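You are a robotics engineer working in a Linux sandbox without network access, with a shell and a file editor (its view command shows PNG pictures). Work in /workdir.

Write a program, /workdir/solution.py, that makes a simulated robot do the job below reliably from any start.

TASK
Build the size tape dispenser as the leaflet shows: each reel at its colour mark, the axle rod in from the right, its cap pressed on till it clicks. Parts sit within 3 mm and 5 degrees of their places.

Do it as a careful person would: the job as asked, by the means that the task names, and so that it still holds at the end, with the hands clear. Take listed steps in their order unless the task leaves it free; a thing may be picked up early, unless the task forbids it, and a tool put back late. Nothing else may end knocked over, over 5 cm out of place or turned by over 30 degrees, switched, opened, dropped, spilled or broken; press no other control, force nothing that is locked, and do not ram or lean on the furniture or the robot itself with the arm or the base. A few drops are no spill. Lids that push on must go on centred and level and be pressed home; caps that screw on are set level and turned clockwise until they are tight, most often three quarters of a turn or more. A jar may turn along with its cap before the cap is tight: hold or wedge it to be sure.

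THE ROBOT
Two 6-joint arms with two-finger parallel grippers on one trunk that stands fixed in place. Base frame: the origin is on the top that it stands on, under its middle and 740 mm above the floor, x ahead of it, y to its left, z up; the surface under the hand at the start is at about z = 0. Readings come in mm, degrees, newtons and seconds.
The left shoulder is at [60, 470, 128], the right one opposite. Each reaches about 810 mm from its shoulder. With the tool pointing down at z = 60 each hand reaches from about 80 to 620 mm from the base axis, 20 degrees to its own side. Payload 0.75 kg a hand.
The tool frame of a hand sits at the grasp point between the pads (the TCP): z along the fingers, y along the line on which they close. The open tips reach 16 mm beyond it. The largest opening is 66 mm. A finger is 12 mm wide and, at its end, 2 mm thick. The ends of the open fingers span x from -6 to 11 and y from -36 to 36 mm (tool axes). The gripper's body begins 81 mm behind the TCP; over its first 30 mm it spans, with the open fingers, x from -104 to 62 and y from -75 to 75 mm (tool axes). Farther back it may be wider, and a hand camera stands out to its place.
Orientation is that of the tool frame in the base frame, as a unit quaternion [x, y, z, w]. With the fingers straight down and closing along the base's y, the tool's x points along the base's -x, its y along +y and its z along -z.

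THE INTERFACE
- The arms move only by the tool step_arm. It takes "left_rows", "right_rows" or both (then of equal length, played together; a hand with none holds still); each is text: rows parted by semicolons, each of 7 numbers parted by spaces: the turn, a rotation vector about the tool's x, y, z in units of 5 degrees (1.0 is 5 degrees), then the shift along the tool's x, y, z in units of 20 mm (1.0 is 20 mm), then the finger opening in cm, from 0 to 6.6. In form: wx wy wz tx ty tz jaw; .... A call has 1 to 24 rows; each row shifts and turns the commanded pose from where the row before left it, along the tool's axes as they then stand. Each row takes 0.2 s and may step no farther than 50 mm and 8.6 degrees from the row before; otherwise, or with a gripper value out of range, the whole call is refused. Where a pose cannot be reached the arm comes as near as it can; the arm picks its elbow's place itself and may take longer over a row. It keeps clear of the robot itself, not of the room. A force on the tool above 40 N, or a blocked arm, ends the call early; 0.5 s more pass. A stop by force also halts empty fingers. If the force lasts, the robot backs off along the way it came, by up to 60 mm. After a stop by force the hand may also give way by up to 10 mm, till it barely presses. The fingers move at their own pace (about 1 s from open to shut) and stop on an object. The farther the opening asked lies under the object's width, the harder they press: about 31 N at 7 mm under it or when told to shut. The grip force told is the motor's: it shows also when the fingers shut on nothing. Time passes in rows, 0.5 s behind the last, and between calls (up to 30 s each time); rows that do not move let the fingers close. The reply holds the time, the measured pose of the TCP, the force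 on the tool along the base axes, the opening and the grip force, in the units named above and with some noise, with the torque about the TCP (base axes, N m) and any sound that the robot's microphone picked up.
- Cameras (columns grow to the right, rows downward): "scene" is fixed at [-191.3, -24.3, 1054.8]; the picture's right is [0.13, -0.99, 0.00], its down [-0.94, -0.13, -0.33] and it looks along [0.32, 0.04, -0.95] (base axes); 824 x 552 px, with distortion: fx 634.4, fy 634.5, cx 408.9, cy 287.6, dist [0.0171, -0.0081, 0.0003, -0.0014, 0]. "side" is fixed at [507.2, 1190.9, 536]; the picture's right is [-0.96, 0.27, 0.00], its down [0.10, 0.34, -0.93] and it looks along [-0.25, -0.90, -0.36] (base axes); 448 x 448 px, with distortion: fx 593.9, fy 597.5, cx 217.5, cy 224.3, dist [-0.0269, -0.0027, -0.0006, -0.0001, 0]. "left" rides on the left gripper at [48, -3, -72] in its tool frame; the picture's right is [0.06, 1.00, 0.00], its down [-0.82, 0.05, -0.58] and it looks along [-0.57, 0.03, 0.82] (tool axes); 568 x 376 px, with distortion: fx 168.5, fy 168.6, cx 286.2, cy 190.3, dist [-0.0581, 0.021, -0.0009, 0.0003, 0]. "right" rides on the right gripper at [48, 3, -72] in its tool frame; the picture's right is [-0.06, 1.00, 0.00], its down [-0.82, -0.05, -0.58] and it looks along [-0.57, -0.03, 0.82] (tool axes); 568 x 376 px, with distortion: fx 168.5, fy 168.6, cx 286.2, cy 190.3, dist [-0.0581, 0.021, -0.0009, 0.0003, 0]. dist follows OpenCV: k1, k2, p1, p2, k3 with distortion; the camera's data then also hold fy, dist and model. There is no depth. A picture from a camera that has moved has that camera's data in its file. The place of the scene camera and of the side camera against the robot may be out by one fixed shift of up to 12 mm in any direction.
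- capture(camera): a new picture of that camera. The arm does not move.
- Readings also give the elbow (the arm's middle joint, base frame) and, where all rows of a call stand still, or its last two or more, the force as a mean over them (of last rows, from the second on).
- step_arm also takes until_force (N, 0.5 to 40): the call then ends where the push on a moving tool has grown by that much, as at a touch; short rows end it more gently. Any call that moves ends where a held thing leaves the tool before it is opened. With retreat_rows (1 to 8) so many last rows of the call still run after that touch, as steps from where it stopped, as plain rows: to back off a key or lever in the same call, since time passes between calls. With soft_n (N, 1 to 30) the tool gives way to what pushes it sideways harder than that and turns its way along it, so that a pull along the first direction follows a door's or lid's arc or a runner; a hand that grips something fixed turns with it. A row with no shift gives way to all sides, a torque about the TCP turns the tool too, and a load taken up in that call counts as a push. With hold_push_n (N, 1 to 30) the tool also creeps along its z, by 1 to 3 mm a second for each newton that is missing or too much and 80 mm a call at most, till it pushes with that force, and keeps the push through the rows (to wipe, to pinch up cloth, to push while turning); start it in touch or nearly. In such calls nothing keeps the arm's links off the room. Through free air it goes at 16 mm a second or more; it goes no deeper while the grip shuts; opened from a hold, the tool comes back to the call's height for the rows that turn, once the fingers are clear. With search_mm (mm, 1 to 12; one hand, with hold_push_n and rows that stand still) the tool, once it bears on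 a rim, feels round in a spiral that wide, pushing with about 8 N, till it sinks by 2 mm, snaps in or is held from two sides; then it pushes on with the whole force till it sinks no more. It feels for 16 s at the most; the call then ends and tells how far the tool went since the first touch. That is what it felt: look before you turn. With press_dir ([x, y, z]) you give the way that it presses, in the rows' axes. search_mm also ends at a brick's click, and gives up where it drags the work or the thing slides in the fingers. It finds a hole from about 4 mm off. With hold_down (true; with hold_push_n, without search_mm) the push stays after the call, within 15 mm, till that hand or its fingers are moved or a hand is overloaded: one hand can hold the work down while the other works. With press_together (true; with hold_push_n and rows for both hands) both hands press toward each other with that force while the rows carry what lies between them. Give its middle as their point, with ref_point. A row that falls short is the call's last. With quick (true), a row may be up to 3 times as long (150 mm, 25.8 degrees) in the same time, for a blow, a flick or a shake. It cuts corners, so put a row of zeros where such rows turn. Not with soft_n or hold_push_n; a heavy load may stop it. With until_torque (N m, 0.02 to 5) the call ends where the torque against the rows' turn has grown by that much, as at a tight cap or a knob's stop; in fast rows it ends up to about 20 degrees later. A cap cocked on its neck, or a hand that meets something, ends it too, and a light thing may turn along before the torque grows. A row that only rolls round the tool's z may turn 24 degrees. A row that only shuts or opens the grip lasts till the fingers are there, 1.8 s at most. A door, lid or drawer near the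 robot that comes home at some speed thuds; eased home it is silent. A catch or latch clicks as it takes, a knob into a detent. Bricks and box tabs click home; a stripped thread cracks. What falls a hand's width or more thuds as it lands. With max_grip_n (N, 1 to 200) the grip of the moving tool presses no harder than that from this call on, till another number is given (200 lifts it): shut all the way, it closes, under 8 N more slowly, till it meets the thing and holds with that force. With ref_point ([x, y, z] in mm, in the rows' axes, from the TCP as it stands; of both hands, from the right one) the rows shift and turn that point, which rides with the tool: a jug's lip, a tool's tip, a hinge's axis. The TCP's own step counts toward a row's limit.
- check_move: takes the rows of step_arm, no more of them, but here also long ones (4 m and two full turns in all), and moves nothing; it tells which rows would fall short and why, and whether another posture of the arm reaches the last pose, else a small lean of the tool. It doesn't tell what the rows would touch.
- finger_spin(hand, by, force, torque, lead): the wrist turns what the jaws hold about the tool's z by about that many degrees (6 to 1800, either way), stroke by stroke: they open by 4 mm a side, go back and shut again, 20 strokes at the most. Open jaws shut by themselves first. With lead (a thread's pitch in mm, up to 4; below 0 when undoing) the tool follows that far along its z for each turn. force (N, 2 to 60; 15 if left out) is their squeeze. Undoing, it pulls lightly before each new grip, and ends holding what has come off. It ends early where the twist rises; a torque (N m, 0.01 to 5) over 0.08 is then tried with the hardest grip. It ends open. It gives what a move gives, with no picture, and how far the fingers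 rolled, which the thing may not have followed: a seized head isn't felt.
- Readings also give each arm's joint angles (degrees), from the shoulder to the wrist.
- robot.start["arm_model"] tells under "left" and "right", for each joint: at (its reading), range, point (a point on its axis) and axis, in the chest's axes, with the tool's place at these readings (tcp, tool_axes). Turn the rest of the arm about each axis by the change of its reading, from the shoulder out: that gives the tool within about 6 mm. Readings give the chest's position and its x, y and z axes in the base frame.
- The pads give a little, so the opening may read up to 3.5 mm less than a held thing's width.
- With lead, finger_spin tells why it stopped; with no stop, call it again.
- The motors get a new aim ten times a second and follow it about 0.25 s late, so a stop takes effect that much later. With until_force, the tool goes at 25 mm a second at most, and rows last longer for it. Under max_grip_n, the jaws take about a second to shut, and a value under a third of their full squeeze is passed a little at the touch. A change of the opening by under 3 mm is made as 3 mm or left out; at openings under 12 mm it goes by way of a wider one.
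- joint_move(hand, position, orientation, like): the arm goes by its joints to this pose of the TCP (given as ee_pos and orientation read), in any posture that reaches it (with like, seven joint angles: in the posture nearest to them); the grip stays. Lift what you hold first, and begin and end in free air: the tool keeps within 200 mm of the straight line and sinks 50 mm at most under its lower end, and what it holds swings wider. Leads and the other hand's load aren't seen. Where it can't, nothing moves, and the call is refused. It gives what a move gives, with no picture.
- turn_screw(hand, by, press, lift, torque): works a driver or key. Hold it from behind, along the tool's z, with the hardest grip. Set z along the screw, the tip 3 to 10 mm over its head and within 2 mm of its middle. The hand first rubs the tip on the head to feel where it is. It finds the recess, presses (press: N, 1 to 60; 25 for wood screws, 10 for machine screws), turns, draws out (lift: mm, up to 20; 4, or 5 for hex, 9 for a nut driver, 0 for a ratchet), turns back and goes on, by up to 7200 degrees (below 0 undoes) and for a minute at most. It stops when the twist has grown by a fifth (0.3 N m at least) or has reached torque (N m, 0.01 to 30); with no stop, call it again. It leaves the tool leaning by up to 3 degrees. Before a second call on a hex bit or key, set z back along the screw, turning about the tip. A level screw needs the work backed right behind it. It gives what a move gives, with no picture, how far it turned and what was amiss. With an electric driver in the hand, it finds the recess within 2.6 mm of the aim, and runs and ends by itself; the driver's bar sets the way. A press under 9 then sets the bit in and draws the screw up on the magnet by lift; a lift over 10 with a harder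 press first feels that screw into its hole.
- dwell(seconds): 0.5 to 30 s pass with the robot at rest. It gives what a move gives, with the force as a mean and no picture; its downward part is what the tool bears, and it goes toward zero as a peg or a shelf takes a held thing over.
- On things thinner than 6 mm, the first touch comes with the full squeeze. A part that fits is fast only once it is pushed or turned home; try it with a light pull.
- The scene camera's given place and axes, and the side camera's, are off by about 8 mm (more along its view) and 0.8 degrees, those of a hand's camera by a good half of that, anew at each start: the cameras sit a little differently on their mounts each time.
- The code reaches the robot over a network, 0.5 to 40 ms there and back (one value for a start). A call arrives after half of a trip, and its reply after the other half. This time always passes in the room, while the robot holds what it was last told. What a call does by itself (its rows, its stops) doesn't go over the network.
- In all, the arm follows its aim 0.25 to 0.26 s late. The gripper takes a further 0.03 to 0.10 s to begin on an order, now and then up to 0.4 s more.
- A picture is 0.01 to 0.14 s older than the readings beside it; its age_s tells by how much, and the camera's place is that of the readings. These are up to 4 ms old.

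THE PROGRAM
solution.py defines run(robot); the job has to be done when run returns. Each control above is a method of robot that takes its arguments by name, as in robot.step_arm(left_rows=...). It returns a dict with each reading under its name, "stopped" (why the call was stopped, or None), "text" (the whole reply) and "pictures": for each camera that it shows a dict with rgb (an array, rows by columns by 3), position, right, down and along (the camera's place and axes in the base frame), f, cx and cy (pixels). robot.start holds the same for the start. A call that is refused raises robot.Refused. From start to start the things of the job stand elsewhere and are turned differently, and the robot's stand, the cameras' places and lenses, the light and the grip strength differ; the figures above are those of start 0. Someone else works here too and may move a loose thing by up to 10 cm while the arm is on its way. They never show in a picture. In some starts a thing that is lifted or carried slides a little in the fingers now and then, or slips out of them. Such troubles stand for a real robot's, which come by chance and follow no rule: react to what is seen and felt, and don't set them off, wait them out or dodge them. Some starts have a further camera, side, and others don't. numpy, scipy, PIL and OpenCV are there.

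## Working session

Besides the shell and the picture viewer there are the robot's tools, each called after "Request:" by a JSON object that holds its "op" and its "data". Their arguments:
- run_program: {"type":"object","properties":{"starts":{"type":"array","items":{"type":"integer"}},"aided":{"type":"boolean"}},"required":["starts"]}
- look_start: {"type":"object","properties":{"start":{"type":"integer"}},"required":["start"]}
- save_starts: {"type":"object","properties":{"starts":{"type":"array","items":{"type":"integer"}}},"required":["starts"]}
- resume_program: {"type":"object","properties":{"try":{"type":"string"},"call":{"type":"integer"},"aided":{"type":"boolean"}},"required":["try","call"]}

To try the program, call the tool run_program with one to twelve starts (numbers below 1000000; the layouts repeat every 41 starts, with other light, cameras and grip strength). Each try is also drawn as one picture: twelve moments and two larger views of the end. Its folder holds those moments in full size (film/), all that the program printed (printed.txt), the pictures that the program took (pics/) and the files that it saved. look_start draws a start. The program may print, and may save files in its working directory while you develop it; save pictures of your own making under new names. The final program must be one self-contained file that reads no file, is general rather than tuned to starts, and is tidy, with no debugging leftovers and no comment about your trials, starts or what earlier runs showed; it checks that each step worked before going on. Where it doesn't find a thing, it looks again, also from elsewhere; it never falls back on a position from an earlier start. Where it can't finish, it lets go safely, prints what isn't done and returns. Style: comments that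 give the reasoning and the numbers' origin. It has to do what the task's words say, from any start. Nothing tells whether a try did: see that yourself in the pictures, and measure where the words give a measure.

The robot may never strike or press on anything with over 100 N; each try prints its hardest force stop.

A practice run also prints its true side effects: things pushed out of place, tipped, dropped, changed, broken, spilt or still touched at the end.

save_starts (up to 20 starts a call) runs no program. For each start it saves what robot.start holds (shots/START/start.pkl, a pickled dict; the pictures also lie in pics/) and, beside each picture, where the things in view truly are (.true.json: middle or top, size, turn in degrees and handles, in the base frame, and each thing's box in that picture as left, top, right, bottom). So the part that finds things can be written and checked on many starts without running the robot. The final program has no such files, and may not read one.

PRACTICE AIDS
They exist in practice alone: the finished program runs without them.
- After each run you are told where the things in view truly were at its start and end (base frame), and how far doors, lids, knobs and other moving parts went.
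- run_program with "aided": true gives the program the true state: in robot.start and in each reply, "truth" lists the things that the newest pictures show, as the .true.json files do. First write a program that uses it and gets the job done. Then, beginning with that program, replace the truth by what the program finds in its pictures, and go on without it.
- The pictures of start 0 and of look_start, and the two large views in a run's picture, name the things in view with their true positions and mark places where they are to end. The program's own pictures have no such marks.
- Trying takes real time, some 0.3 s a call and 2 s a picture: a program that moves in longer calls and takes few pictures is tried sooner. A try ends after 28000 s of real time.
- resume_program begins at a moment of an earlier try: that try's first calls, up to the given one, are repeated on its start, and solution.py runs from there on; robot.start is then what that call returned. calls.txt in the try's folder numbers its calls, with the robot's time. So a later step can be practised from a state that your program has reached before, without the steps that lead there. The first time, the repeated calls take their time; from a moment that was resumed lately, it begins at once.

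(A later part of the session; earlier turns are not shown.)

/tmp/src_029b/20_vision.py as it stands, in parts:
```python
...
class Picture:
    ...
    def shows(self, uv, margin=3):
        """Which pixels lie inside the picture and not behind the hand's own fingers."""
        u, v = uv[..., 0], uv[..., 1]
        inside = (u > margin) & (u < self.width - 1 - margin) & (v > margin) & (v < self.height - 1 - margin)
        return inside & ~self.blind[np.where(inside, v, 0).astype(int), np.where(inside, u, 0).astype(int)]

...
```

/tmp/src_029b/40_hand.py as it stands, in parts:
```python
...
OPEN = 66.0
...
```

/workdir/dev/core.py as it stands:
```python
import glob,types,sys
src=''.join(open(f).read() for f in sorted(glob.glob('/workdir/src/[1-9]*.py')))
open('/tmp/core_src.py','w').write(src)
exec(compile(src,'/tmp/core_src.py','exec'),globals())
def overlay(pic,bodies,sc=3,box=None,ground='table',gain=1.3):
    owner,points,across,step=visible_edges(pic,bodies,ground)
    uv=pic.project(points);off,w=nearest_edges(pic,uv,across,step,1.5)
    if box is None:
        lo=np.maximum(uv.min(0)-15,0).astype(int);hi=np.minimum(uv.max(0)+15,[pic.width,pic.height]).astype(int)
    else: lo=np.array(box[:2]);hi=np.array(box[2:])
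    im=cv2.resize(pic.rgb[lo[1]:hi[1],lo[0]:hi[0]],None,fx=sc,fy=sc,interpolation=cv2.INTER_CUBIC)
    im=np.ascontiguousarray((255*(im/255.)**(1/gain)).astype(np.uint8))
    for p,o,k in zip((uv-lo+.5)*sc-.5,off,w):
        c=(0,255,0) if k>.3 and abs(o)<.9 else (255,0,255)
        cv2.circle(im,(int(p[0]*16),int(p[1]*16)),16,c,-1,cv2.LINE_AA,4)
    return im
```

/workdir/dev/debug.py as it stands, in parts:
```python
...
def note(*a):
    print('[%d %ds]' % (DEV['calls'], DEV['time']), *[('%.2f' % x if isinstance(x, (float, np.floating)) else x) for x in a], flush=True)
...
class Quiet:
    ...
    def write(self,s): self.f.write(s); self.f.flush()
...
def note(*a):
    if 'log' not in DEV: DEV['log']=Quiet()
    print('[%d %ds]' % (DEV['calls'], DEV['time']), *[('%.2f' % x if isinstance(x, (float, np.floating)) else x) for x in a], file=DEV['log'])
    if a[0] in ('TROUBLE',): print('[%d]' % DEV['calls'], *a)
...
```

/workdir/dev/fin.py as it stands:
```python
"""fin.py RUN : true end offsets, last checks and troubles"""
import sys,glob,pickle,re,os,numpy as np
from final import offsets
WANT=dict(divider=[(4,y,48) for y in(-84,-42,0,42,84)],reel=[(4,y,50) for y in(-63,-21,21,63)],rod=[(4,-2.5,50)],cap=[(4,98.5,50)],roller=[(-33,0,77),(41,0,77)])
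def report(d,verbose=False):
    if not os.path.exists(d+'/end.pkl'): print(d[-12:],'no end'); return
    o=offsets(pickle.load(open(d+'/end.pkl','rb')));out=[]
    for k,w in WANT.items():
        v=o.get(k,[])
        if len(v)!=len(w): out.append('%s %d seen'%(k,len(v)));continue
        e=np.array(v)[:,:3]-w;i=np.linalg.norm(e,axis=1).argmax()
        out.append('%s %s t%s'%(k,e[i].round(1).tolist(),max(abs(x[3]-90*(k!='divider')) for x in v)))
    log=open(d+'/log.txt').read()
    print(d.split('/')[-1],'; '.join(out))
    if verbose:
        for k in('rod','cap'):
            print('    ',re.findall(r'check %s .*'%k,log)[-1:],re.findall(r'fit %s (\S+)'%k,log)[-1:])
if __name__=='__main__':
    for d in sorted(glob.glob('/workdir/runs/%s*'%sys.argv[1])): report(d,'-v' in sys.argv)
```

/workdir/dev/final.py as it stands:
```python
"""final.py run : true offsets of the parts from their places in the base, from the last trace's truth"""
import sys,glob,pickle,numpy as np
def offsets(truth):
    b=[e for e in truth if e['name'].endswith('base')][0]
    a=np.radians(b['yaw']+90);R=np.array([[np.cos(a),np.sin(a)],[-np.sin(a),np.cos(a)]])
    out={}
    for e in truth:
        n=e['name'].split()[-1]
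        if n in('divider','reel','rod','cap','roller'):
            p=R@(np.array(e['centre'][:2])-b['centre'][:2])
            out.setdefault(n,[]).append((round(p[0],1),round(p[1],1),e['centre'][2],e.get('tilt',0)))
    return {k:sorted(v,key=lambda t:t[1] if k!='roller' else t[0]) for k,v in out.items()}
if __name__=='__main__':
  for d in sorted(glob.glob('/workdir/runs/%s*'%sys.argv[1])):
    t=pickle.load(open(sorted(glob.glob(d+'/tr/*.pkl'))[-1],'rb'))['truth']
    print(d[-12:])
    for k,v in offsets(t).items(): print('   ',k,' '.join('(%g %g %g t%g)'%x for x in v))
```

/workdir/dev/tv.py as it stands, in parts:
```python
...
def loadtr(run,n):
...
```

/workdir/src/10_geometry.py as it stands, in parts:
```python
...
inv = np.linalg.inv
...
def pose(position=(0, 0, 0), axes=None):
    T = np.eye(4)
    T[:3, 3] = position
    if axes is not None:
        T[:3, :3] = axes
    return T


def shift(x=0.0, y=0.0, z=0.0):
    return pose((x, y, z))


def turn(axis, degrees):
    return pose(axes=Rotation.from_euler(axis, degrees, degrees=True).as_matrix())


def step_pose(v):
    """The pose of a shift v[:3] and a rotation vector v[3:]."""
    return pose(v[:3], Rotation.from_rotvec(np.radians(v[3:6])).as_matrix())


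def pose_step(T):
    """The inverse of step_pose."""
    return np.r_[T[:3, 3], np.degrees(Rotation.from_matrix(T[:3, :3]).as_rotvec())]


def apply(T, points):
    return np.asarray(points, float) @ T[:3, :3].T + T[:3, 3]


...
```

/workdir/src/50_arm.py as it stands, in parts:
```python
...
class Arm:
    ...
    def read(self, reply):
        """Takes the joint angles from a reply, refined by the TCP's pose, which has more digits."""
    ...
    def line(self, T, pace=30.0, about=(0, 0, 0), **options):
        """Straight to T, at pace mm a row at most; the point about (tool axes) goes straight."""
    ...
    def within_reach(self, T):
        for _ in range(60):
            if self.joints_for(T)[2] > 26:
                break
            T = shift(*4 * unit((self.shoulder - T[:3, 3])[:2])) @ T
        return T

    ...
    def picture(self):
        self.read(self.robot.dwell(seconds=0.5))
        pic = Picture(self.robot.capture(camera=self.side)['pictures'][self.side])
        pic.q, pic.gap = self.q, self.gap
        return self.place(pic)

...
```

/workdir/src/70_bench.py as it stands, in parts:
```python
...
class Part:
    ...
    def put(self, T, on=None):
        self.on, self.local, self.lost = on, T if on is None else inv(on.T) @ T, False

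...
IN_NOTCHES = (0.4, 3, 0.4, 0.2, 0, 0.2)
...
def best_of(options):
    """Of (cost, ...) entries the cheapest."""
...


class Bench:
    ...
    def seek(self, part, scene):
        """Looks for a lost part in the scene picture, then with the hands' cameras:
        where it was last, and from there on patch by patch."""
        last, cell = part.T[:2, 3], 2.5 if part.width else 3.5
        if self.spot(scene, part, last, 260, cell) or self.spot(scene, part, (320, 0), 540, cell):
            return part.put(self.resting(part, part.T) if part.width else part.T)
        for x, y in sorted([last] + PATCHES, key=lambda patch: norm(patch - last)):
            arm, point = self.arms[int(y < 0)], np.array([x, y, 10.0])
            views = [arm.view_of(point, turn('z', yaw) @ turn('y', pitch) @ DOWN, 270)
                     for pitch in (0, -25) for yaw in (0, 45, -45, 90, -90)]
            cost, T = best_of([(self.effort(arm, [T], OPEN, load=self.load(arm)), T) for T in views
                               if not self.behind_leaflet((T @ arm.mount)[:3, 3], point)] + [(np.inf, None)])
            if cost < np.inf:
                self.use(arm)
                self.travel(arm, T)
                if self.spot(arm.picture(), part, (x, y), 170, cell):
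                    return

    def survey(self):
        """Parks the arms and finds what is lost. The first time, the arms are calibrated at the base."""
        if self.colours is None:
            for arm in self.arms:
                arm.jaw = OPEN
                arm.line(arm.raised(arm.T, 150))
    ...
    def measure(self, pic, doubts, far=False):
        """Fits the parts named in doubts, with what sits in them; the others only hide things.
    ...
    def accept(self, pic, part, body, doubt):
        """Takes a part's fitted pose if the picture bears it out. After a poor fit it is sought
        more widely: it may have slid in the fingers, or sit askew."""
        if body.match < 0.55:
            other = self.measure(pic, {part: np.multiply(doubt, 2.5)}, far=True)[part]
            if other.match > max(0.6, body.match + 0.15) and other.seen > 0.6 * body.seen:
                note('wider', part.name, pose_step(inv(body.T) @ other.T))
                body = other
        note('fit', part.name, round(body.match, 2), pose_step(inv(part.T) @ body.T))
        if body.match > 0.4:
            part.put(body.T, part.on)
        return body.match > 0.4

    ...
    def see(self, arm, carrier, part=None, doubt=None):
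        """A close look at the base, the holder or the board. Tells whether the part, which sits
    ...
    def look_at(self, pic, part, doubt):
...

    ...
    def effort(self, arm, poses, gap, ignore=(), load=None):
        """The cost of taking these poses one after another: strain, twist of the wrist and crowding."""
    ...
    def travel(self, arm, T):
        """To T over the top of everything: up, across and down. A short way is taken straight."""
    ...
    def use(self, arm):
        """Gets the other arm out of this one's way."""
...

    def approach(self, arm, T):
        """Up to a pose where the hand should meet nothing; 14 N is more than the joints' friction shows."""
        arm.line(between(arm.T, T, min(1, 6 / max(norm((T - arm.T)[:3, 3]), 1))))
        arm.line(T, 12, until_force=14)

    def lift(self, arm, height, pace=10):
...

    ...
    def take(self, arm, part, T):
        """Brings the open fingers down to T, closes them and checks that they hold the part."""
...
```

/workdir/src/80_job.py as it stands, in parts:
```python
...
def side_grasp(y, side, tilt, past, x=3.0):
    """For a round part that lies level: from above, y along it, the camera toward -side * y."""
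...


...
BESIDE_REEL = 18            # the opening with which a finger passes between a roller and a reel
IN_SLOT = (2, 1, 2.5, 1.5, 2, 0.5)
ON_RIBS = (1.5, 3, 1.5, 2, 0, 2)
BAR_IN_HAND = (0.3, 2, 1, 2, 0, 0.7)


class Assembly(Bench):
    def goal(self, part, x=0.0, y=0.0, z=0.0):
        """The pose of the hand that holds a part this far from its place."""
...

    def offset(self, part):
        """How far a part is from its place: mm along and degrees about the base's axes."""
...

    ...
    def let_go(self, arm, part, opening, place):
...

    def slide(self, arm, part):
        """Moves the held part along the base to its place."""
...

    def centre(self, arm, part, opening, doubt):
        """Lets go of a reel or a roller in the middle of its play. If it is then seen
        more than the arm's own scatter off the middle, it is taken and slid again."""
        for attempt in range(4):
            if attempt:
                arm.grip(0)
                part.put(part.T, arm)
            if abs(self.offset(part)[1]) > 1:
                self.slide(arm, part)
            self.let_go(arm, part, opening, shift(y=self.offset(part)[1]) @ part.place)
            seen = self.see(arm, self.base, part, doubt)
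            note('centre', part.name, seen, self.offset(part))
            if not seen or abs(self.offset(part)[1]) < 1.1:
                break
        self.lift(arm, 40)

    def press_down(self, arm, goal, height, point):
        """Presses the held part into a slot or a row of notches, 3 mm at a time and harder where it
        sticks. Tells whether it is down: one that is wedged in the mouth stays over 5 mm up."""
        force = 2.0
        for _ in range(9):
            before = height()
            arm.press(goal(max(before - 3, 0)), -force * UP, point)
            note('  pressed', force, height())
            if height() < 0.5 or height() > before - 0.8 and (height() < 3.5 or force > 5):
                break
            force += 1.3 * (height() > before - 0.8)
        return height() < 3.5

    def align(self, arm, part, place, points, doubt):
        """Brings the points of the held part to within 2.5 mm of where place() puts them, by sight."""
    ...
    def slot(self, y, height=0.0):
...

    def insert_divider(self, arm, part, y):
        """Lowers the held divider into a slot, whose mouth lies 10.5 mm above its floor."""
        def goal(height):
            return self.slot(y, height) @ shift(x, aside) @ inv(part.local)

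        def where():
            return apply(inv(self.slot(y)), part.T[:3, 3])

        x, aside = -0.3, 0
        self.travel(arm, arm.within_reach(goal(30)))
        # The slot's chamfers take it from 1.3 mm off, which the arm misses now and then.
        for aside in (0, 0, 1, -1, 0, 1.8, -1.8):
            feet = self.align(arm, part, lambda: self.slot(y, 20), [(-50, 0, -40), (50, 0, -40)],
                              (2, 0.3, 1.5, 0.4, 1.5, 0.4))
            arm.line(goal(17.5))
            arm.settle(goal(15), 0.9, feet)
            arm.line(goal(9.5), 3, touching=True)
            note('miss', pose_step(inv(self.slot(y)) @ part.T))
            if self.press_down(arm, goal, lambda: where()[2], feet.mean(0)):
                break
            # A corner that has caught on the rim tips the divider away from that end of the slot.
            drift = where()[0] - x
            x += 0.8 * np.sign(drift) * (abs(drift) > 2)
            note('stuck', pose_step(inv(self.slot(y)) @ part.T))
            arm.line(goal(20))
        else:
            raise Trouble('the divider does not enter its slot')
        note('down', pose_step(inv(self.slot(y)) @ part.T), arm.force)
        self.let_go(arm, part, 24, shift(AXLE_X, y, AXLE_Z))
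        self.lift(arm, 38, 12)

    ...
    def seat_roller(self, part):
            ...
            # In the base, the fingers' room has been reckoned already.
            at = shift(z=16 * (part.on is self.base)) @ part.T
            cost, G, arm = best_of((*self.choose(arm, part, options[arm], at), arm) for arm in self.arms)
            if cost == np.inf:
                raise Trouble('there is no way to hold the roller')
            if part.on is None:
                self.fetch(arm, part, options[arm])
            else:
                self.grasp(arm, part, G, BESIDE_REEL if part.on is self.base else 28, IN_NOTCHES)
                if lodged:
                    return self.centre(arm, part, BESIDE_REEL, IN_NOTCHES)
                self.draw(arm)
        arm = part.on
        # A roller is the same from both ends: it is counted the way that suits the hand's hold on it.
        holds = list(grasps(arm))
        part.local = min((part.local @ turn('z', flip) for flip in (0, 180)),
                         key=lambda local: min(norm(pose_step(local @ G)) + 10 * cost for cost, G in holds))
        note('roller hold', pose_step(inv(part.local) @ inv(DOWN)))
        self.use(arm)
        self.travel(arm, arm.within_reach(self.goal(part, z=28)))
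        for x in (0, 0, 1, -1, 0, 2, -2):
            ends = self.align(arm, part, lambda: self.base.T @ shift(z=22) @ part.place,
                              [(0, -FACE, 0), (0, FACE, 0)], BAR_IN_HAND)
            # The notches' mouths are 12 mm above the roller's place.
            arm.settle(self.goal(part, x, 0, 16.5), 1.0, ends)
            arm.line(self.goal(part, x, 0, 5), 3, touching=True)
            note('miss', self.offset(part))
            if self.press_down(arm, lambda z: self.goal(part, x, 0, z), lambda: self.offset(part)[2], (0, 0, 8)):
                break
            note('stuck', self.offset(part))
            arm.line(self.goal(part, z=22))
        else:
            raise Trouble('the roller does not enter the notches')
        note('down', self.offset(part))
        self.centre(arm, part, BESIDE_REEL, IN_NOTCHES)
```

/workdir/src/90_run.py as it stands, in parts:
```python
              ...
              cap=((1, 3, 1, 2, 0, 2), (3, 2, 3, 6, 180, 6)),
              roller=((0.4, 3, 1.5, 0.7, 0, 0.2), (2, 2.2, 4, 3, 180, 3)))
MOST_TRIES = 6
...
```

```bash
cd /workdir; (cd dev; python fin.py 030); for s in 53 52; do echo == $s; grep -E "TROUBLE|centre|check (roller|red|yellow|green|blue|cap|rod)|roller hold|stuck|wider" runs/030_start$s/log.txt | sed -E 's/ [0-9]+s\]/]/; s/ +/ /g' | cut -c1-90 | head -75; done
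```

```text
030_start52 divider [1.0, 0.0, 0.0] t0; reel [2.0, 0.0, 0.0] t0; rod [0.0, -0.5, -1.0] t0; cap [0.0, -0.5, -1.0] t0; roller [1.0, -2.0, 0.0] t0
030_start53 divider [0.8, -1.0, 0.0] t1; reel [-1.4, -1.2, -1.0] t0; rod [0.2, -1.5, -1.0] t0; cap [1.0, -1.1, -1.0] t0; roller [-0.5, -2.2, 0.0] t0
== 53
[177] wider divider [-1.3 -0.13 -6.92 -0.19 -3.15 -0.06]
[247] wider divider [ 1.26 0.26 -4.55 0.61 1.45 -0.21]
[338] centre red reel True [ 1.35 1.23 -0.16 0.08 -0. -0.04]
[344] centre red reel True [ 1.35 -0.65 -0.3 -0.08 0. -0.17]
[349] check red reel True [ 1.22 -0.58 0.42 -0.08 0. -0.06]
[406] centre yellow reel True [-1.44 1.64 -0.24 0.08 -0. -0.25]
[412] centre yellow reel True [-1.08 0.69 -0.49 0.28 -0. -0.22]
[418] check yellow reel True [-1.45 0.52 0.43 0.08 -0. -0.25]
[474] centre green reel True [ 0.23 0.08 -0.51 -0.22 0. -0.07]
[479] check green reel True [-0.09 -0.06 -0.11 -0.36 0. -0.03]
[532] centre blue reel True [-1.03 -0.95 0.07 -0.17 0. -0.25]
[537] check blue reel True [-1.34 -1.1 0.71 0.05 -0. -0.26]
[611] check rod True [ 0.14 -0.83 0.01 -0.01 -0. 0.02]
[636] TROUBLE the right arm was stopped: stopped in row 1 (right hand): the force on the t
[702] check cap True [-0.43 -0.09 0.04 -0.3 -0. 0.43]
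[720] check red reel True [ 0.6 -0.37 0.71 -0.19 -0. 0.07]
[723] check yellow reel True [-1.6 0.68 0.62 -0.06 0. -0.09]
[726] check green reel True [-0.2 0.18 -0.09 -0.1 -0. 0.01]
[730] check blue reel True [-0.85 -1.05 0.22 -0.06 0. -0.01]
[733] check rod True [ 0.03 -2.15 -0.02 0.01 0. 0. ]
[744] roller hold [ -0. -19.55 5.07 -0.2 0.2 90. ]
[765] centre roller False [-0. -0.09 0. -0. -0. 0. ]
[769] check roller True [ 0.18 -0.49 -0.45 -0.24 -0. 0.03]
[780] roller hold [ -0. -17.54 6.37 0.12 -0.12 90. ]
[788] wider roller [-1.37 2.36 -1.81 0.49 0. -0.89]
[803] centre roller False [ 0. -0.24 -0. 0. 0. -0. ]
[807] wider roller [ 0.64 0.79 1.77 1.15 -0.01 -1. ]
[807] check roller True [ 0.94 -0.54 5.35 2.16 -0.02 -1.15]
[807] TROUBLE the roller does not sit right
[829] check red reel True [ 0.53 -0.46 0.4 0.39 -0. -0.26]
[832] check yellow reel True [-1.29 0.64 0.59 0.01 -0. -0.38]
[835] check green reel True [-0.71 0.08 0.16 -0.1 0. -0.06]
[838] check blue reel True [-0.87 -0.98 0. 0.39 -0. -0.22]
[841] check rod True [ 0.17 -1.94 0.01 0. 0. 0.02]
[845] check cap True [-0.03 -0.65 0.02 0.19 -0. -0.17]
[848] check roller True [ 0.19 -0.48 -0.47 -0.24 -0. 0.04]
[851] check roller True [ 1. -0.66 5.74 2.34 -0.02 -1.18]
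[861] roller hold [ 0. 16.44 7.7 -0.03 -0.03 -90. ]
[878] centre roller True [ 0.27 0.34 -0.01 -0.01 0. -0.06]
[882] check roller True [ 0.52 -2.61 -0.47 -0.31 0. -0.05]
[882] TROUBLE the roller does not sit right
[904] check red reel True [ 0.25 -0.29 0.46 -0.05 0. -0.15]
[907] check yellow reel True [-1.53 0.68 0.69 -0.05 0. -0.31]
[910] check green reel True [-0.56 0.18 0.29 0.03 0. 0.14]
[913] check blue reel True [-0.68 -0.96 0.07 0.48 0. 0.11]
[916] check rod True [ 0.13 -1.61 0. -0. -0. 0.02]
[920] check cap True [-0.2 -0.28 -0.16 0.14 -0. -0.09]
[923] check roller True [ 0.18 -0.76 -0.22 0.02 -0. -0.01]
[926] check roller True [ 0.63 -2.59 -0.45 -0.32 0. -0.04]
[938] centre roller True [ 0.27 -0.01 -0.04 0.01 -0. -0.04]
[942] check roller True [ 0.6 -0.46 -0.46 -0.23 0. -0.02]
== 52
[96] stuck [-1.12 -0.62 4.74 -0.21 0.02 -0.23]
[109] stuck [-0.73 -0.8 4.87 -0.04 -0.02 0.13]
[112] wider divider [-1.66 -0.2 -2.52 -0.28 1.91 -0.27]
[210] wider divider [ 0.89 0.01 -4.64 -0.07 0.6 -0.4 ]
[380] centre red reel True [-0.72 0.42 -0.63 -0.15 0. -0.22]
[385] check red reel True [-0.98 0.7 0.34 -0.44 0. -0.31]
[442] centre yellow reel True [-0.92 -2.34 -0.3 0.78 0. 0.17]
[448] centre yellow reel True [ 1.47 -1.47 -0.31 0.31 0. 0.36]
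[454] centre yellow reel True [ 1.48 -0.58 -0.29 0.41 0. 0.11]
[460] check yellow reel True [ 1.28 -0.37 0.86 0.21 -0. -0.39]
[514] centre green reel True [ 0.22 -0.34 -0.39 0.45 0. 0.03]
[519] check green reel True [ 0. -0.26 0.24 0.2 0. 0. ]
[570] centre blue reel True [-0.62 -0.03 -0.21 0.23 0. 0.03]
[575] check blue reel True [-0.9 -0.93 0.44 0.19 -0. -0.12]
[654] check rod True [ 0.09 -2.14 0. -0.01 -0. 0.01]
[738] check cap True [-0.53 -0.36 -0.25 -0.02 -0. 0.16]
[741] check red reel True [-1.03 0.7 0.33 -0.12 0. -0.14]
[744] check yellow reel True [ 0.94 -0.54 0.53 -0.44 0. -0.01]
[747] check green reel True [ 0.11 -0.29 -0.36 -0.09 0. -0.18]
[750] check blue reel True [-0.61 -0.81 0.52 -0.01 0. -0.21]
[762] roller hold [ 0. -19.6 6.13 -0.38 0.38 90. ]
[778] centre roller False [ 0. -0.77 -0. -0. -0. -0. ]
[782] check roller True [ 0.43 -1.88 -0.4 -0.08 -0. 0.01]
[793] roller hold [ 0. -17.99 7.19 -0.23 0.23 90. ]
[807] centre roller True [ 0.03 -0.45 -0.07 -0.04 -0. 0.03]
[811] check roller True [ 0.43 0.49 -0.37 -0.26 -0. 0.08]
```

```bash
cd /workdir; awk -F'[][ ]' '$2>=72 && $2<=125' runs/030_start52/log.txt | sed -E 's/ [0-9]+s\]/]/; s/ +/ /g' | cut -c1-120; echo; awk -F'[][ ]' '$2>=612 && $2<=640' runs/030_start53/log.txt | grep -v hint | sed -E 's/ [0-9]+s\]/]/; s/ +/ /g'| cut -c1-150;  echo; awk -F'[][ ]' '($2>=744 && $2<=807) || ($2>=861 && $2<=882)' runs/030_start53/log.txt | grep -v hint | sed -E 's/ [0-9]+s\]/]/; s/ +/ /g; s/DIV[0-9/]+ //g'| cut -c1-130
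```

```text
[75] #51 base+divider BAS703/86 DIV60/36
[75] #52 divider DIV62/54
[75] fit divider 0.37 [-0.69 -0.1 -0.36 0.09 -0.16 0.04]
[78] #53 base+divider BAS705/88 DIV61/40
[78] #54 divider DIV62/58
[78] fit divider 0.41 [-0.71 -0.1 -0.1 0.1 -0.21 0.03]
[88] miss [-0.08 -0.39 12.12 -0.25 0.02 0.16]
[89] pressed 2.00 10.95
[90] pressed 2.00 10.24
[91] pressed 3.30 7.93
[92] pressed 3.30 7.76
[93] pressed 4.60 6.57
[94] pressed 4.60 5.65
[95] pressed 4.60 5.17
[96] pressed 5.90 4.74
[96] stuck [-1.12 -0.62 4.74 -0.21 0.02 -0.23]
[99] #55 base+divider BAS668/89 DIV60/40
[99] #56 divider DIV65/56
[99] fit divider 0.40 [ 0.26 -0.12 -0.14 0.12 -0.6 0.07]
[103] miss [-0.81 -0.84 12.5 -0.15 -0.28 -0.04]
[104] pressed 2.00 7.77
[105] pressed 2.00 5.01
[106] pressed 2.00 4.77
[107] pressed 3.30 4.89
[108] pressed 4.60 4.88
[109] pressed 5.90 4.87
[109] stuck [-0.73 -0.8 4.87 -0.04 -0.02 0.13]
[112] #57 base+divider BAS672/92 DIV61/42
[112] #58 divider DIV64/64
[112] wider divider [-1.66 -0.2 -2.52 -0.28 1.91 -0.27]
[112] fit divider 0.64 [-1.3 -0.29 -2.84 -0.18 1.3 -0.21]
[115] #59 base+divider BAS671/87 DIV65/60
[115] fit divider 0.60 [-0.3 0.02 -0.01 -0. -0.07 -0.02]
[118] miss [-0.71 -0.12 14.16 -0.35 -0.1 0.08]
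[119] pressed 2.00 12.94
[120] pressed 2.00 12.61
[121] pressed 3.30 9.55
[122] pressed 3.30 6.63
[123] pressed 3.30 3.84
[124] pressed 3.30 2.97
[125] pressed 3.30 2.84
[125] down [-2.4 -0.03 2.84 -0.14 0.53 0.25] [-1.5 2.3 5.6]

[615] #150 cap CAP60/15
[615] #151 cap CAP62/80
[615] spot cap 1.09 (array([ 394., -261., 16.]), 1, np.True_)
[615] #152 cap+board BOA151/73 CAP43/88 ROL198/51 ROL51/33
[615] fit cap 0.88 [ 0.17 -0.1 -0. 0.42 0. 0.97]
[620] #153 cap CAP43/93
[620] #154 cap CAP41/90
[620] spot cap 1.23 (array([ 396., -261., 15.]), 1, np.True_)
[620] #155 cap+board BOA145/77 CAP41/95 ROL189/41 ROL67/32
[620] fit cap 0.95 [-0.17 -0.49 -0.17 -0.62 -0.01 -0.8 ]
[626] took cap 20.40
[629] #156 cap CAP54/29
[629] #157 cap CAP31/67
[629] fit cap 0.30 [-0.01 -2.22 -3.6 -2.57 -0.01 -0. ]
[634] #158 cap CAP56/76
[634] fit cap 0.77 [-0.16 -0.46 0.89 -1.67 -0. -0.1 ]
[636] reply step_arm {'stopped': "stopped in row 1 (right hand): the force on the tool changed by as much as was asked; the commanded pose now lies on
[636] TROUBLE the right arm was stopped: stopped in row 1 (right hand): the force on the tool changed by as much as was asked; the commanded pose now 

[744] roller hold [ -0. -19.55 5.07 -0.2 0.2 90. ]
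[749] #185 base+roller BAS151/78 gre91/92 blu152/89 THR1/100 ROL92/43
[749] #186 roller ROL113/48
[749] fit roller 0.43 [ 0.01 0.19 -0.01 0.03 0. -0.16]
[752] #187 base+roller BAS156/76 gre95/88 blu147/89 THR3/33 ROL89/48
[752] #188 roller ROL92/61
[752] fit roller 0.48 [-0.03 0.2 -0.04 -0.01 -0. -0. ]
[760] miss [ 0.08 -0.5 4.88 -0.17 0. -0.02]
[761] pressed 2.00 -1.06
[761] down [ 0.36 -0.09 -1.06 0.02 -0. -0.01]
[765] #189 base+roller BAS147/86 red9/33 yel10/90 gre63/96 blu154/87 ROL54/31
[765] #190 roller ROL66/45
[765] fit roller 0.31 [-0.07 -1.26 -0.06 -0.02 -0. 0.01]
[765] centre roller False [-0. -0.09 0. -0. -0. 0. ]
[769] #191 base+roller BAS60/68 red93/93 yel121/60 gre145/75 blu115/97 ROL207/76
[769] fit roller 0.77 [ 0.18 -0.4 -0.45 -0.24 0. 0.03]
[769] check roller True [ 0.18 -0.49 -0.45 -0.24 -0. 0.03]
[769] checkpoint roller
[773] #192 board+roller BOA127/70 ROL193/59
[773] fit roller 0.60 [-0.09 0.57 -0.09 -0.02 -0. -0.03]
[778] took roller 7.10
[780] roller hold [ -0. -17.54 6.37 0.12 -0.12 90. ]
[785] #193 base+roller BAS187/79 red4/50 gre122/90 blu148/95 THR3/66 ROL99/86 ROL89/64
[785] fit roller 0.64 [ 0.05 0.41 0.05 0.2 0. -0.09]
[788] #194 base+roller BAS176/82 red5/100 gre96/94 blu141/98 THR5/100 ROL97/89 ROL96/54
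[788] #195 roller ROL93/70
[788] wider roller [-1.37 2.36 -1.81 0.49 0. -0.89]
[788] fit roller 0.71 [-1.3 2.64 -1.81 0.39 -0. -0.85]
[792] #196 base+roller BAS183/81 red5/80 yel1/0 gre91/95 blu148/84 THR10/100 ROL105/87 ROL102/61
[792] fit roller 0.62 [-0.03 0.06 -0.02 -0.01 -0. -0.01]
[795] miss [ 0.16 0.31 8.27 0.21 -0. -0.19]
[796] pressed 2.00 7.46
[797] pressed 2.00 4.50
[798] pressed 2.00 1.48
[799] pressed 2.00 1.30
[799] down [-1.27 -0.24 1.3 -0.05 0. -0.1 ]
[803] #197 base+roller BAS148/85 red11/90 yel20/50 gre62/83 blu150/91 THR1/100 ROL66/100 ROL58/18
[803] #198 roller ROL86/39
[803] fit roller 0.19 [ 0.04 0.35 0.02 0.01 -0. 0.03]
[803] centre roller False [ 0. -0.24 -0. 0. 0. -0. ]
[807] #199 base+roller BAS486/70 red46/71 yel94/79 gre133/74 blu56/85 ROL94/97 ROL213/28
[807] #200 roller ROL230/65
[807] wider roller [ 0.64 0.79 1.77 1.15 -0.01 -1. ]
[807] fit roller 0.66 [ 0.94 -0.3 5.35 2.16 0. -1.15]
[807] check roller True [ 0.94 -0.54 5.35 2.16 -0.02 -1.15]
[807] TROUBLE the roller does not sit right
[861] roller hold [ 0. 16.44 7.7 -0.03 -0.03 -90. ]
[864] #216 base+roller BAS182/80 red98/87 yel102/66 blu4/75 CAP2/100 ROL96/90 ROL107/57
[864] fit roller 0.58 [ 0.05 -0.49 0.15 -1.38 -0. 0.05]
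[868] #217 base+roller BAS175/79 red97/92 yel96/77 blu7/71 ROL84/96 ROL95/49
[868] #218 roller ROL102/57
[868] fit roller 0.49 [-0.02 -0.02 -0.1 -0.1 -0. -0.05]
[873] miss [0.17 0.62 2.7 0.11 0. 0.17]
[874] pressed 2.00 -2.29
[874] down [ 0.37 0.5 -2.29 0.2 0. 0.22]
[878] #219 base+roller BAS150/76 red101/89 yel76/68 gre20/80 blu15/40 ROL62/96 ROL60/50
[878] #220 roller ROL58/50
[878] fit roller 0.50 [ 0.27 -0.16 -0.01 -0.01 -0. -0.06]
[878] centre roller True [ 0.27 0.34 -0.01 -0.01 0. -0.06]
[882] #221 base+roller BAS493/71 red34/85 yel106/73 gre130/81 blu54/94 ROL95/98 ROL200/72
[882] fit roller 0.72 [ 0.25 -2.95 -0.46 -0.31 0. 0.01]
[882] check roller True [ 0.52 -2.61 -0.47 -0.31 0. -0.05]
[882] TROUBLE the roller does not sit right
```

```bash
cd /workdir/dev; python tv.py 030_start52 51 57 030_start53 187 193 197 219 -f
```

```text
(no output)
```

View /workdir/v/a.png

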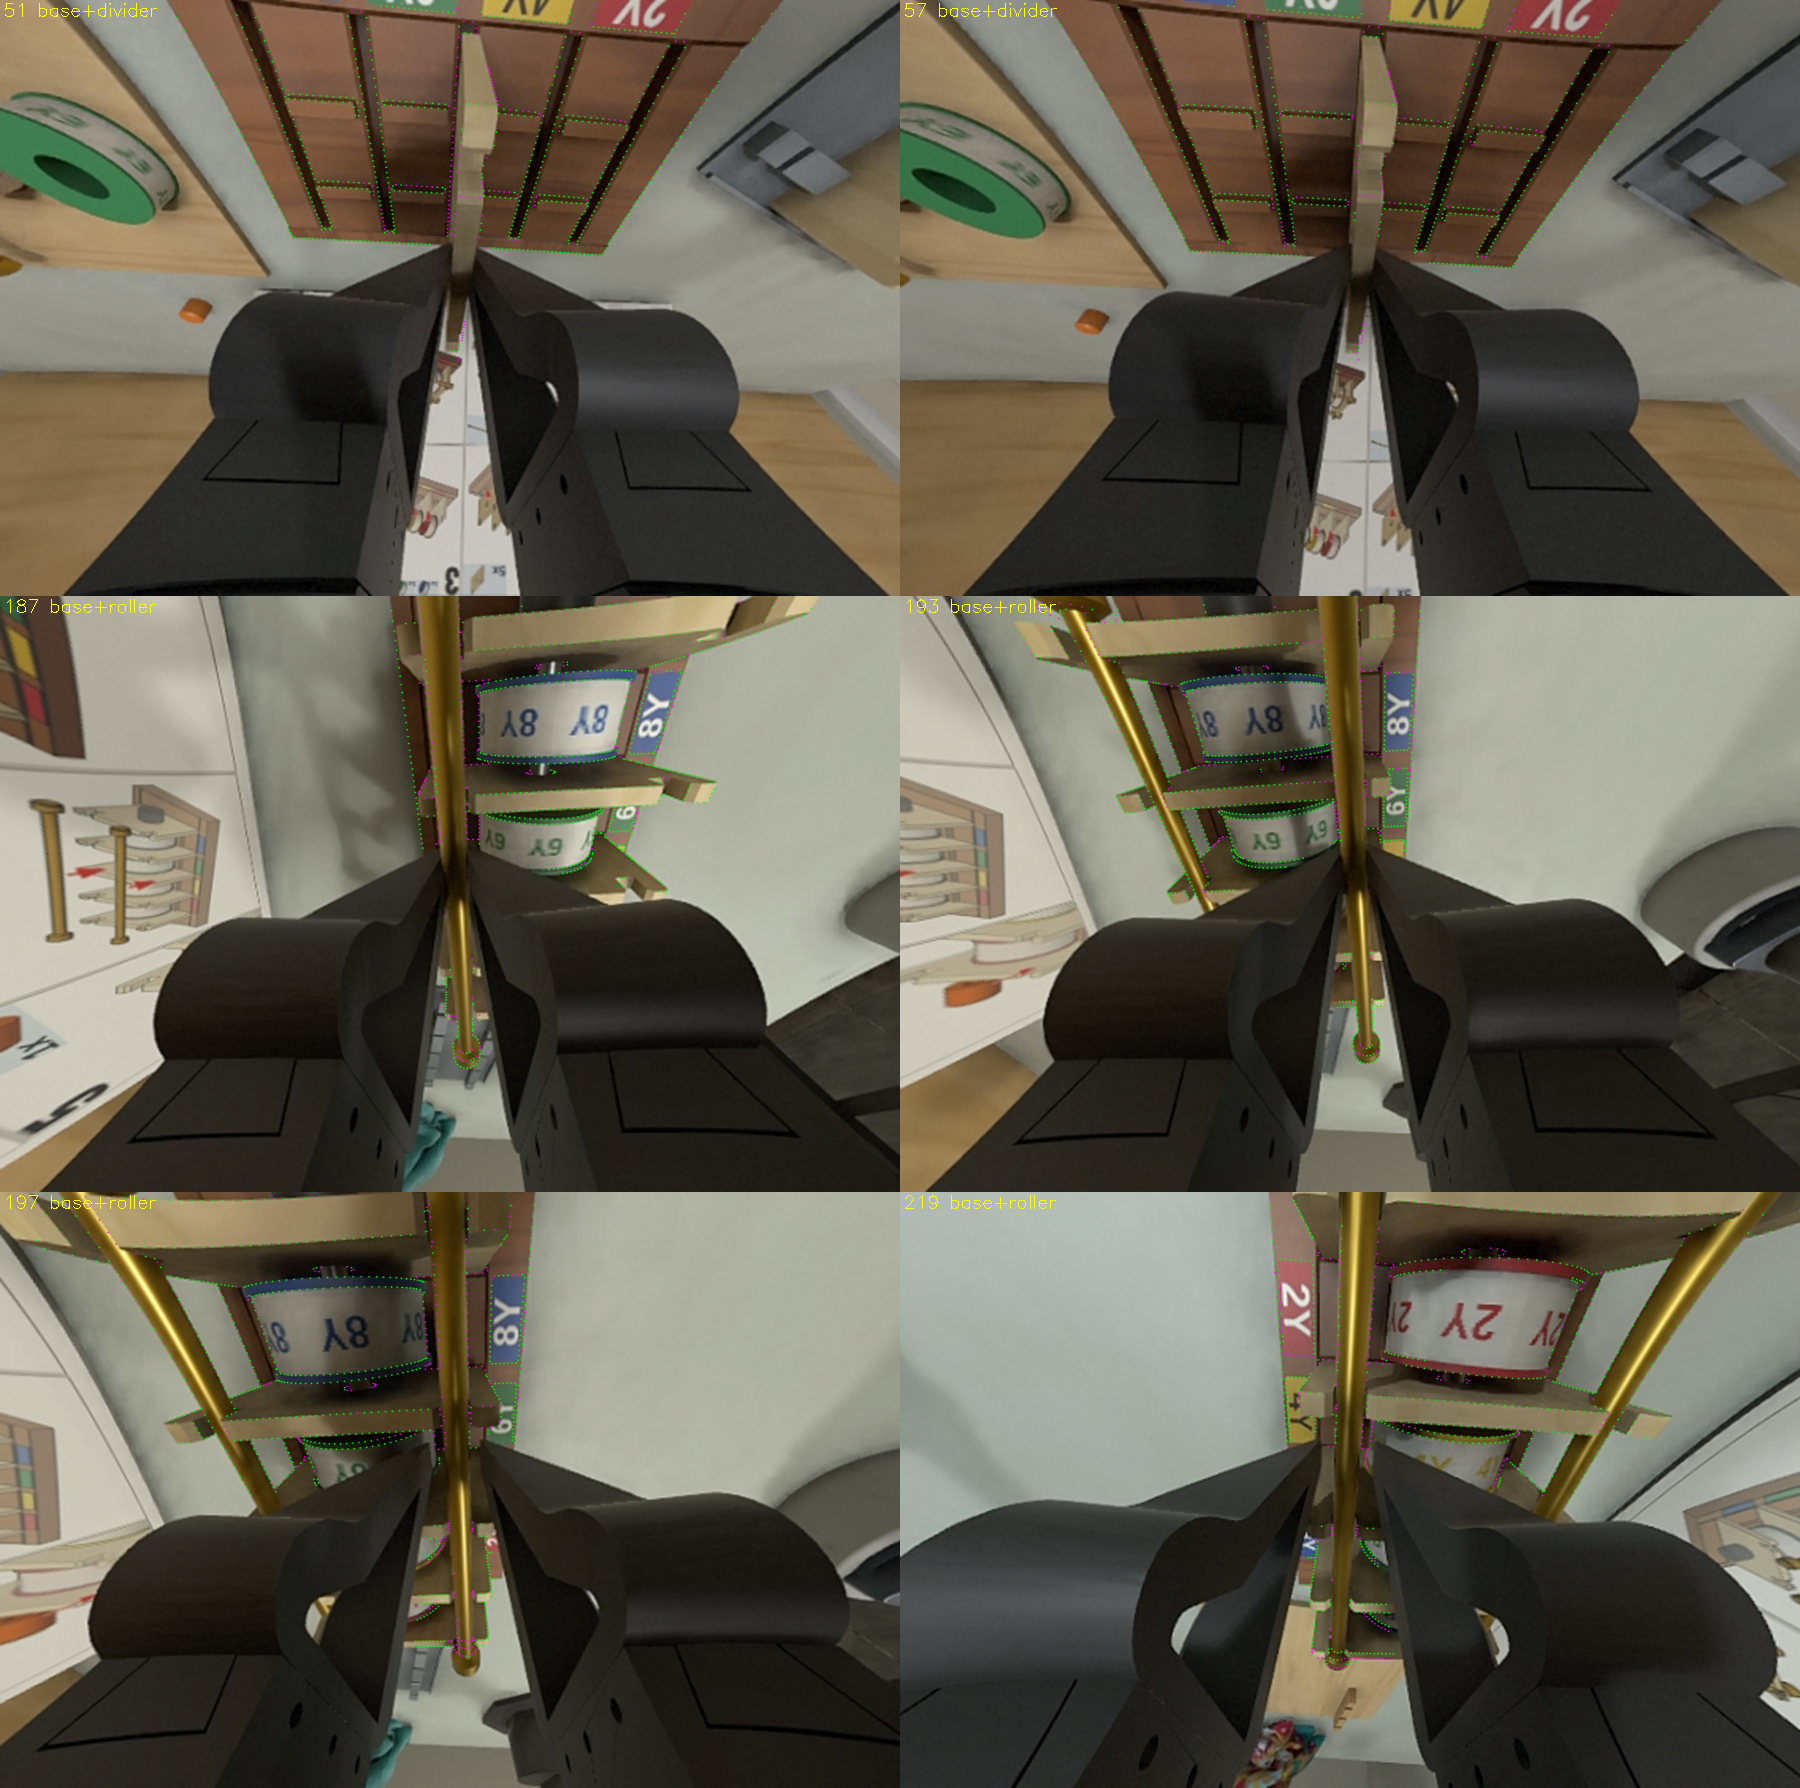

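```bash
cd /workdir/dev; cat > t.py <<'E'
from tv import *
np.set_printoptions(precision=2, suppress=True, linewidth=220)
ims=[]
for run,n in (('030_start52',51),('030_start52',52),('030_start52',59),('029_start54',53),('029_start54',54),('029_start41',45),('030_start53',45)):
    pics,bodies,d=loadtr(run,n);print(run,n,d['tag'])
    ims.append(overlay(pics[0],bodies,4,(262,0,330,240)))
cv2.imwrite('/workdir/v/a.png',np.hstack(ims)[...,::-1])
E
python t.py
```

```text
030_start52 51 base+divider
030_start52 52 divider
030_start52 59 base+divider
029_start54 53 base+divider
029_start54 54 base+divider
029_start41 45 divider
030_start53 45 yellow reel
```

View /workdir/v/a.png

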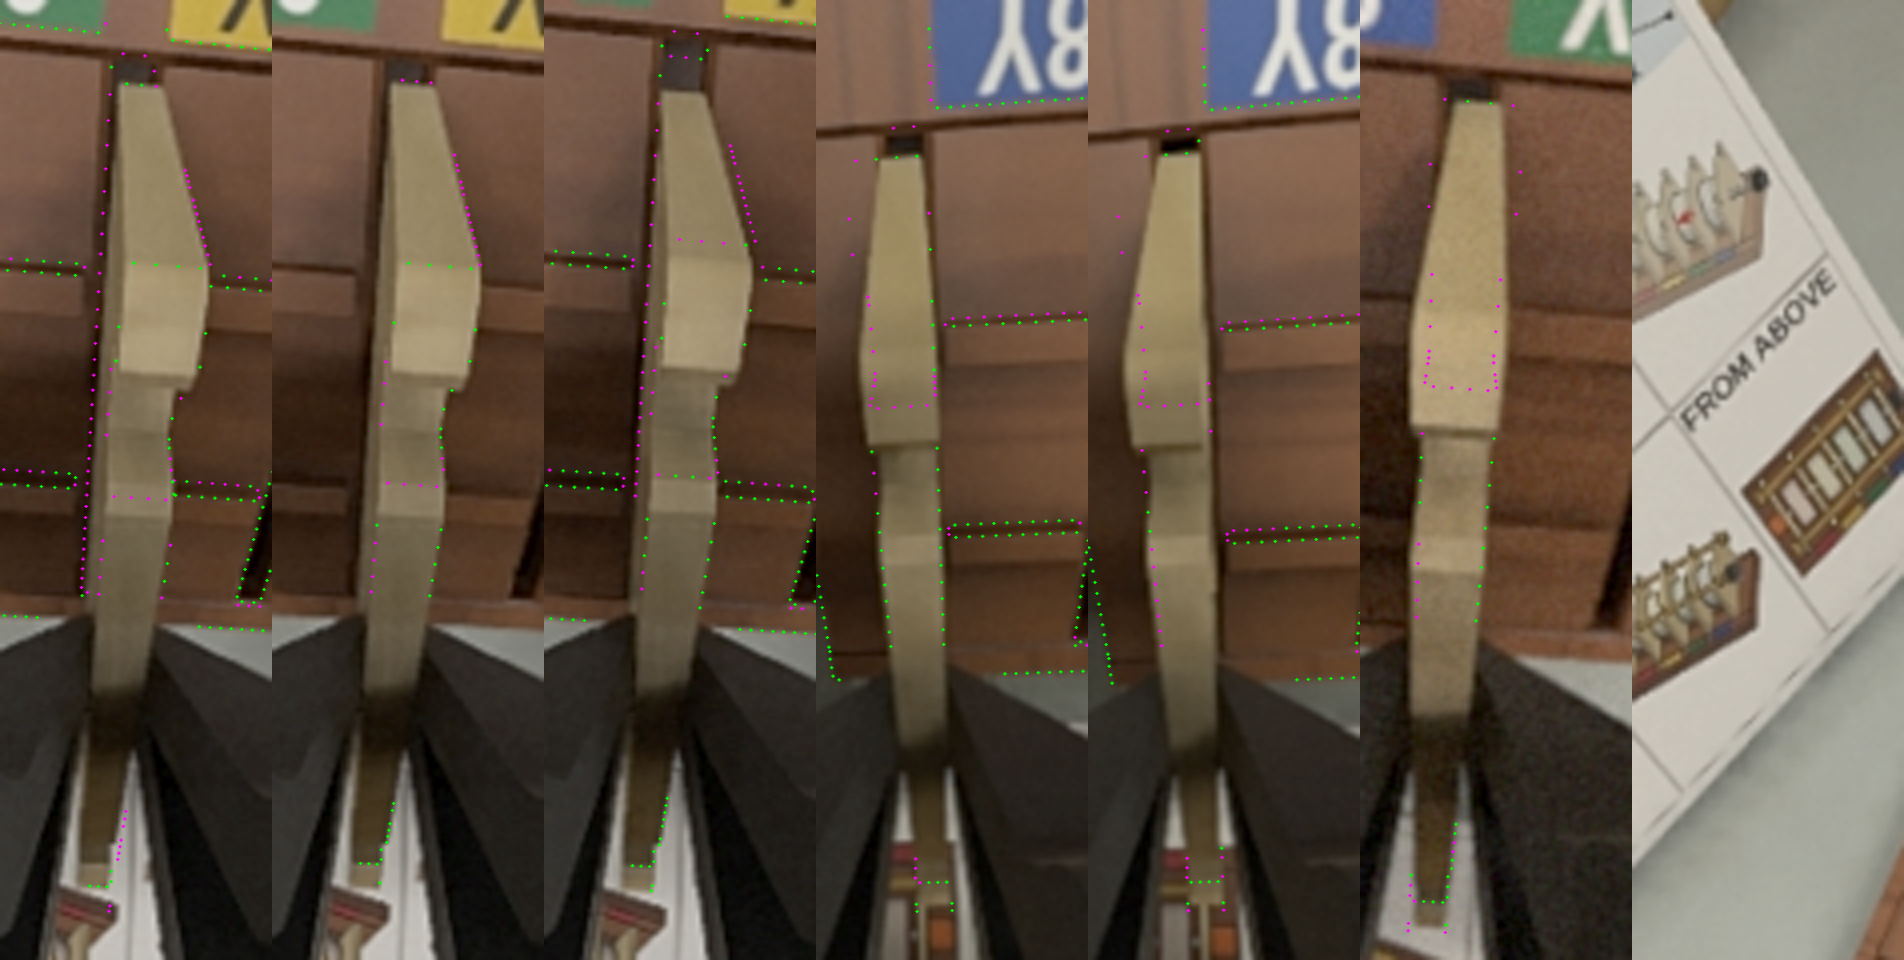

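```bash
cd /workdir; cat > /tmp/sub.py <<'E'
def sub(f,a,b,n=1):
    s=open(f).read(); assert s.count(a)>=1,(f,a); assert n!=1 or s.count(a)==1,(f,a,s.count(a)); open(f,'w').write(s.replace(a,b))
def cut(f,a,b,new):
    s=open(f).read(); assert s.count(a)==1,(a,s.count(a)); i=s.index(a); j=s.index(b,i) if b else len(s); open(f,'w').write(s[:i]+new+s[j:])
G,V,S,H,A,U,B,J,R=['/workdir/src/'+x for x in('10_geometry.py','20_vision.py','30_shapes.py','40_hand.py','50_arm.py','60_setup.py','70_bench.py','80_job.py','90_run.py')]
E
python - <<'E'
exec(open('/tmp/sub.py').read())
cut(J,'    def centre(self','    def press_down(','''    def centre(self, arm, part, opening, doubt):
        """Lets go of a reel or a roller in the middle of its play. If from above it is then seen
        more than the arm's own scatter off the middle, it is taken and slid again."""
        for attempt in range(4):
            if abs(self.offset(part)[1]) > 1:
                self.slide(arm, part)
            self.let_go(arm, part, opening, shift(y=self.offset(part)[1]) @ part.place)
            G = inv(part.T) @ arm.T
            self.lift(arm, 40)
            seen = self.see(arm, self.base, part, doubt)
            note('centre', part.name, seen, self.offset(part))
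            if attempt == 3 or not seen or abs(self.offset(part)[1]) < 1.3 or abs(self.offset(part)[2]) > 2.5:
                break
            self.take(arm, part, self.base.T @ shift(y=self.offset(part)[1]) @ part.place @ G)

''')
sub(J,'''    def insert_divider(self, arm, part, y):
''','''    def view_from_aside(self, arm, part):
        """A hand sees its own divider only edge on, so the other one looks at its face to tell
        how it sits in the fingers. Both measure against the base, which rules out the arms' errors."""
        other, base, before = self.other(arm), self.base.T, part.T
        # At 140 mm the hands stay 35 mm apart, and the divider shows between the open fingers.
        views = [pose(before[:3, 3], base[:3, :3]) @ shift(z=z) @ turn('z', yaw) @ side_grasp(140 * other.sign, arm.sign, tilt, 16)
                 for z, tilt in ((45, -38), (60, -25)) for yaw in (0, 20, -20)]
        cost, T = best_of((self.effort(other, [T], OPEN) + i / 8, T) for i, T in enumerate(views))
        if cost == np.inf:
            return self.look_at(arm.picture(), part, (2, 0.3, 1.5, 0.4, 1.5, 0.4))
        other.jaw = OPEN
        self.travel(other, T)
        if self.see(other, self.base, part, (3, 0.9, 4, 0.4, 3, 0.4)):
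            change = pose_step(inv(before) @ base @ inv(self.base.T) @ part.T)
            note('aside', change, pose_step(inv(base) @ self.base.T))
            part.put(before @ step_pose(change * [1, 0, 1, 0, 1, 0]), arm)
        self.base.put(base)

    def insert_divider(self, arm, part, y):
''')
sub(J,'''        self.travel(arm, arm.within_reach(goal(30)))
        # The slot's chamfers take it from 1.3 mm off, which the arm misses now and then.
        for aside in (0, 0, 1, -1, 0, 1.8, -1.8):
            feet = self.align(arm, part, lambda: self.slot(y, 20), [(-50, 0, -40), (50, 0, -40)],
                              (2, 0.3, 1.5, 0.4, 1.5, 0.4))
            arm.line(goal(17.5))
''','''        self.use(arm)
        self.travel(arm, arm.within_reach(goal(30)))
        # The slot's chamfers take it from 1.3 mm off, which the arm misses now and then.
        for aside in (0, 0, 1, -1, 0, 1.8, -1.8):
            feet = self.align(arm, part, lambda: self.slot(y, 28), [(-50, 0, -40), (50, 0, -40)],
                              (0.05, 0.3, 0.05, 0.4, 0.05, 0.4))
            self.view_from_aside(arm, part)
            feet = apply(part.local, [(-50, 0, -40), (50, 0, -40)])
            arm.line(goal(19))
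''')
sub(J,'''            feet = self.align(arm, part, lambda: self.slot(y, 28), [(-50, 0, -40), (50, 0, -40)],
                              (0.05, 0.3, 0.05, 0.4, 0.05, 0.4))
            self.view_from_aside(arm, part)
            feet = apply(part.local, [(-50, 0, -40), (50, 0, -40)])
''','''            self.align(arm, part, lambda: self.slot(y, 28), corners, (0, 0.3, 0, 0.4, 0, 0.4))
            self.view_from_aside(arm, part)
            feet = apply(part.local, corners)
''')
sub(J,'''        x, aside = -0.3, 0
''','''        x, aside, corners = -0.3, 0, [(-50, 0, -40), (50, 0, -40)]
''')
sub(J,'''            note('stuck', pose_step(inv(self.slot(y)) @ part.T))
            arm.line(goal(20))
''','''            note('stuck', pose_step(inv(self.slot(y)) @ part.T))
            arm.line(goal(28), 10)
''')
sub(J,'''BAR_IN_HAND = (0.3, 2, 1, 2, 0, 0.7)''','''BAR_IN_HAND = (0.3, 0.9, 2, 1.5, 0, 0.5)''')
sub(J,'''        for x in (0, 0, 1, -1, 0, 2, -2):
            ends''','''        for x, y in ((0, 0), (0, 0), (1, 0), (-1, 0), (0, 3), (0, -3), (2, 0), (-2, 0)):
            ends''')
sub(J,'self.goal(part, x, 0, 16.5)','self.goal(part, x, y, 16.5)')
sub(J,'self.goal(part, x, 0, 5)','self.goal(part, x, y, 5)')
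sub(J,'self.goal(part, x, 0, z)','self.goal(part, x, y, z)')
sub(J,'''self.centre(arm, part, BESIDE_REEL, IN_NOTCHES)''','''self.centre(arm, part, BESIDE_REEL, LAID_IN)''',0)
sub(J,'''BESIDE_REEL if part.on is self.base else 28, IN_NOTCHES)''','''BESIDE_REEL if part.on is self.base else 28, LAID_IN)''')
sub(J,'''ON_RIBS = (1.5, 3, 1.5, 2, 0, 2)
''','''ON_RIBS = (1.5, 3, 1.5, 2, 0, 2)
LAID_IN = (0.4, 3, 1.2, 1, 0, 0.3)
''')
sub(R,'roller=((0.4, 3, 1.5, 0.7, 0, 0.2), ','roller=(LAID_IN, ')
sub(B,'''        """Takes a part's fitted pose if the picture bears it out. After a poor fit it is sought
        more widely: it may have slid in the fingers, or sit askew."""
        if body.match < 0.55:
            other = self.measure(pic, {part: np.multiply(doubt, 2.5)}, far=True)[part]
''','''        """Takes a part's fitted pose if the picture bears it out. After a poor fit it is sought more
        widely, in the ways that nothing holds it: it may have slid in the fingers, or sit askew."""
        if body.match < 0.55 and max(doubt) >= 1:
            other = self.measure(pic, {part: [2.5 * d if d >= 1 else d for d in doubt]}, far=True)[part]
''')
sub(B,'''14 N is more than the joints' friction shows."""''','''17 N is more than the joints' friction shows."""''')
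sub(B,'until_force=14','until_force=17')
E
grep -n "def side_grasp" -A4 src/80_job.py; dev/build.sh run1.py; ls runs/030_start52/cp_* | head -3;  ls runs/029_start54/cp_* | head -3
```

```text
14:def side_grasp(y, side, tilt, past, x=3.0):
15-    """For a round part that lies level: from above, y along it, the camera toward -side * y."""
16-    return shift(y=y) @ turn('z', 90 * side) @ turn('y', tilt) @ DOWN @ shift(-x, 0, past - 16)
17-
18-
built
runs/030_start52/cp_0161_divider.pkl
runs/030_start52/cp_0194_divider.pkl
runs/030_start52/cp_0230_divider.pkl
runs/029_start54/cp_0613_divider.pkl
runs/029_start54/cp_0679_divider.pkl
runs/029_start54/cp_0727_divider.pkl
```

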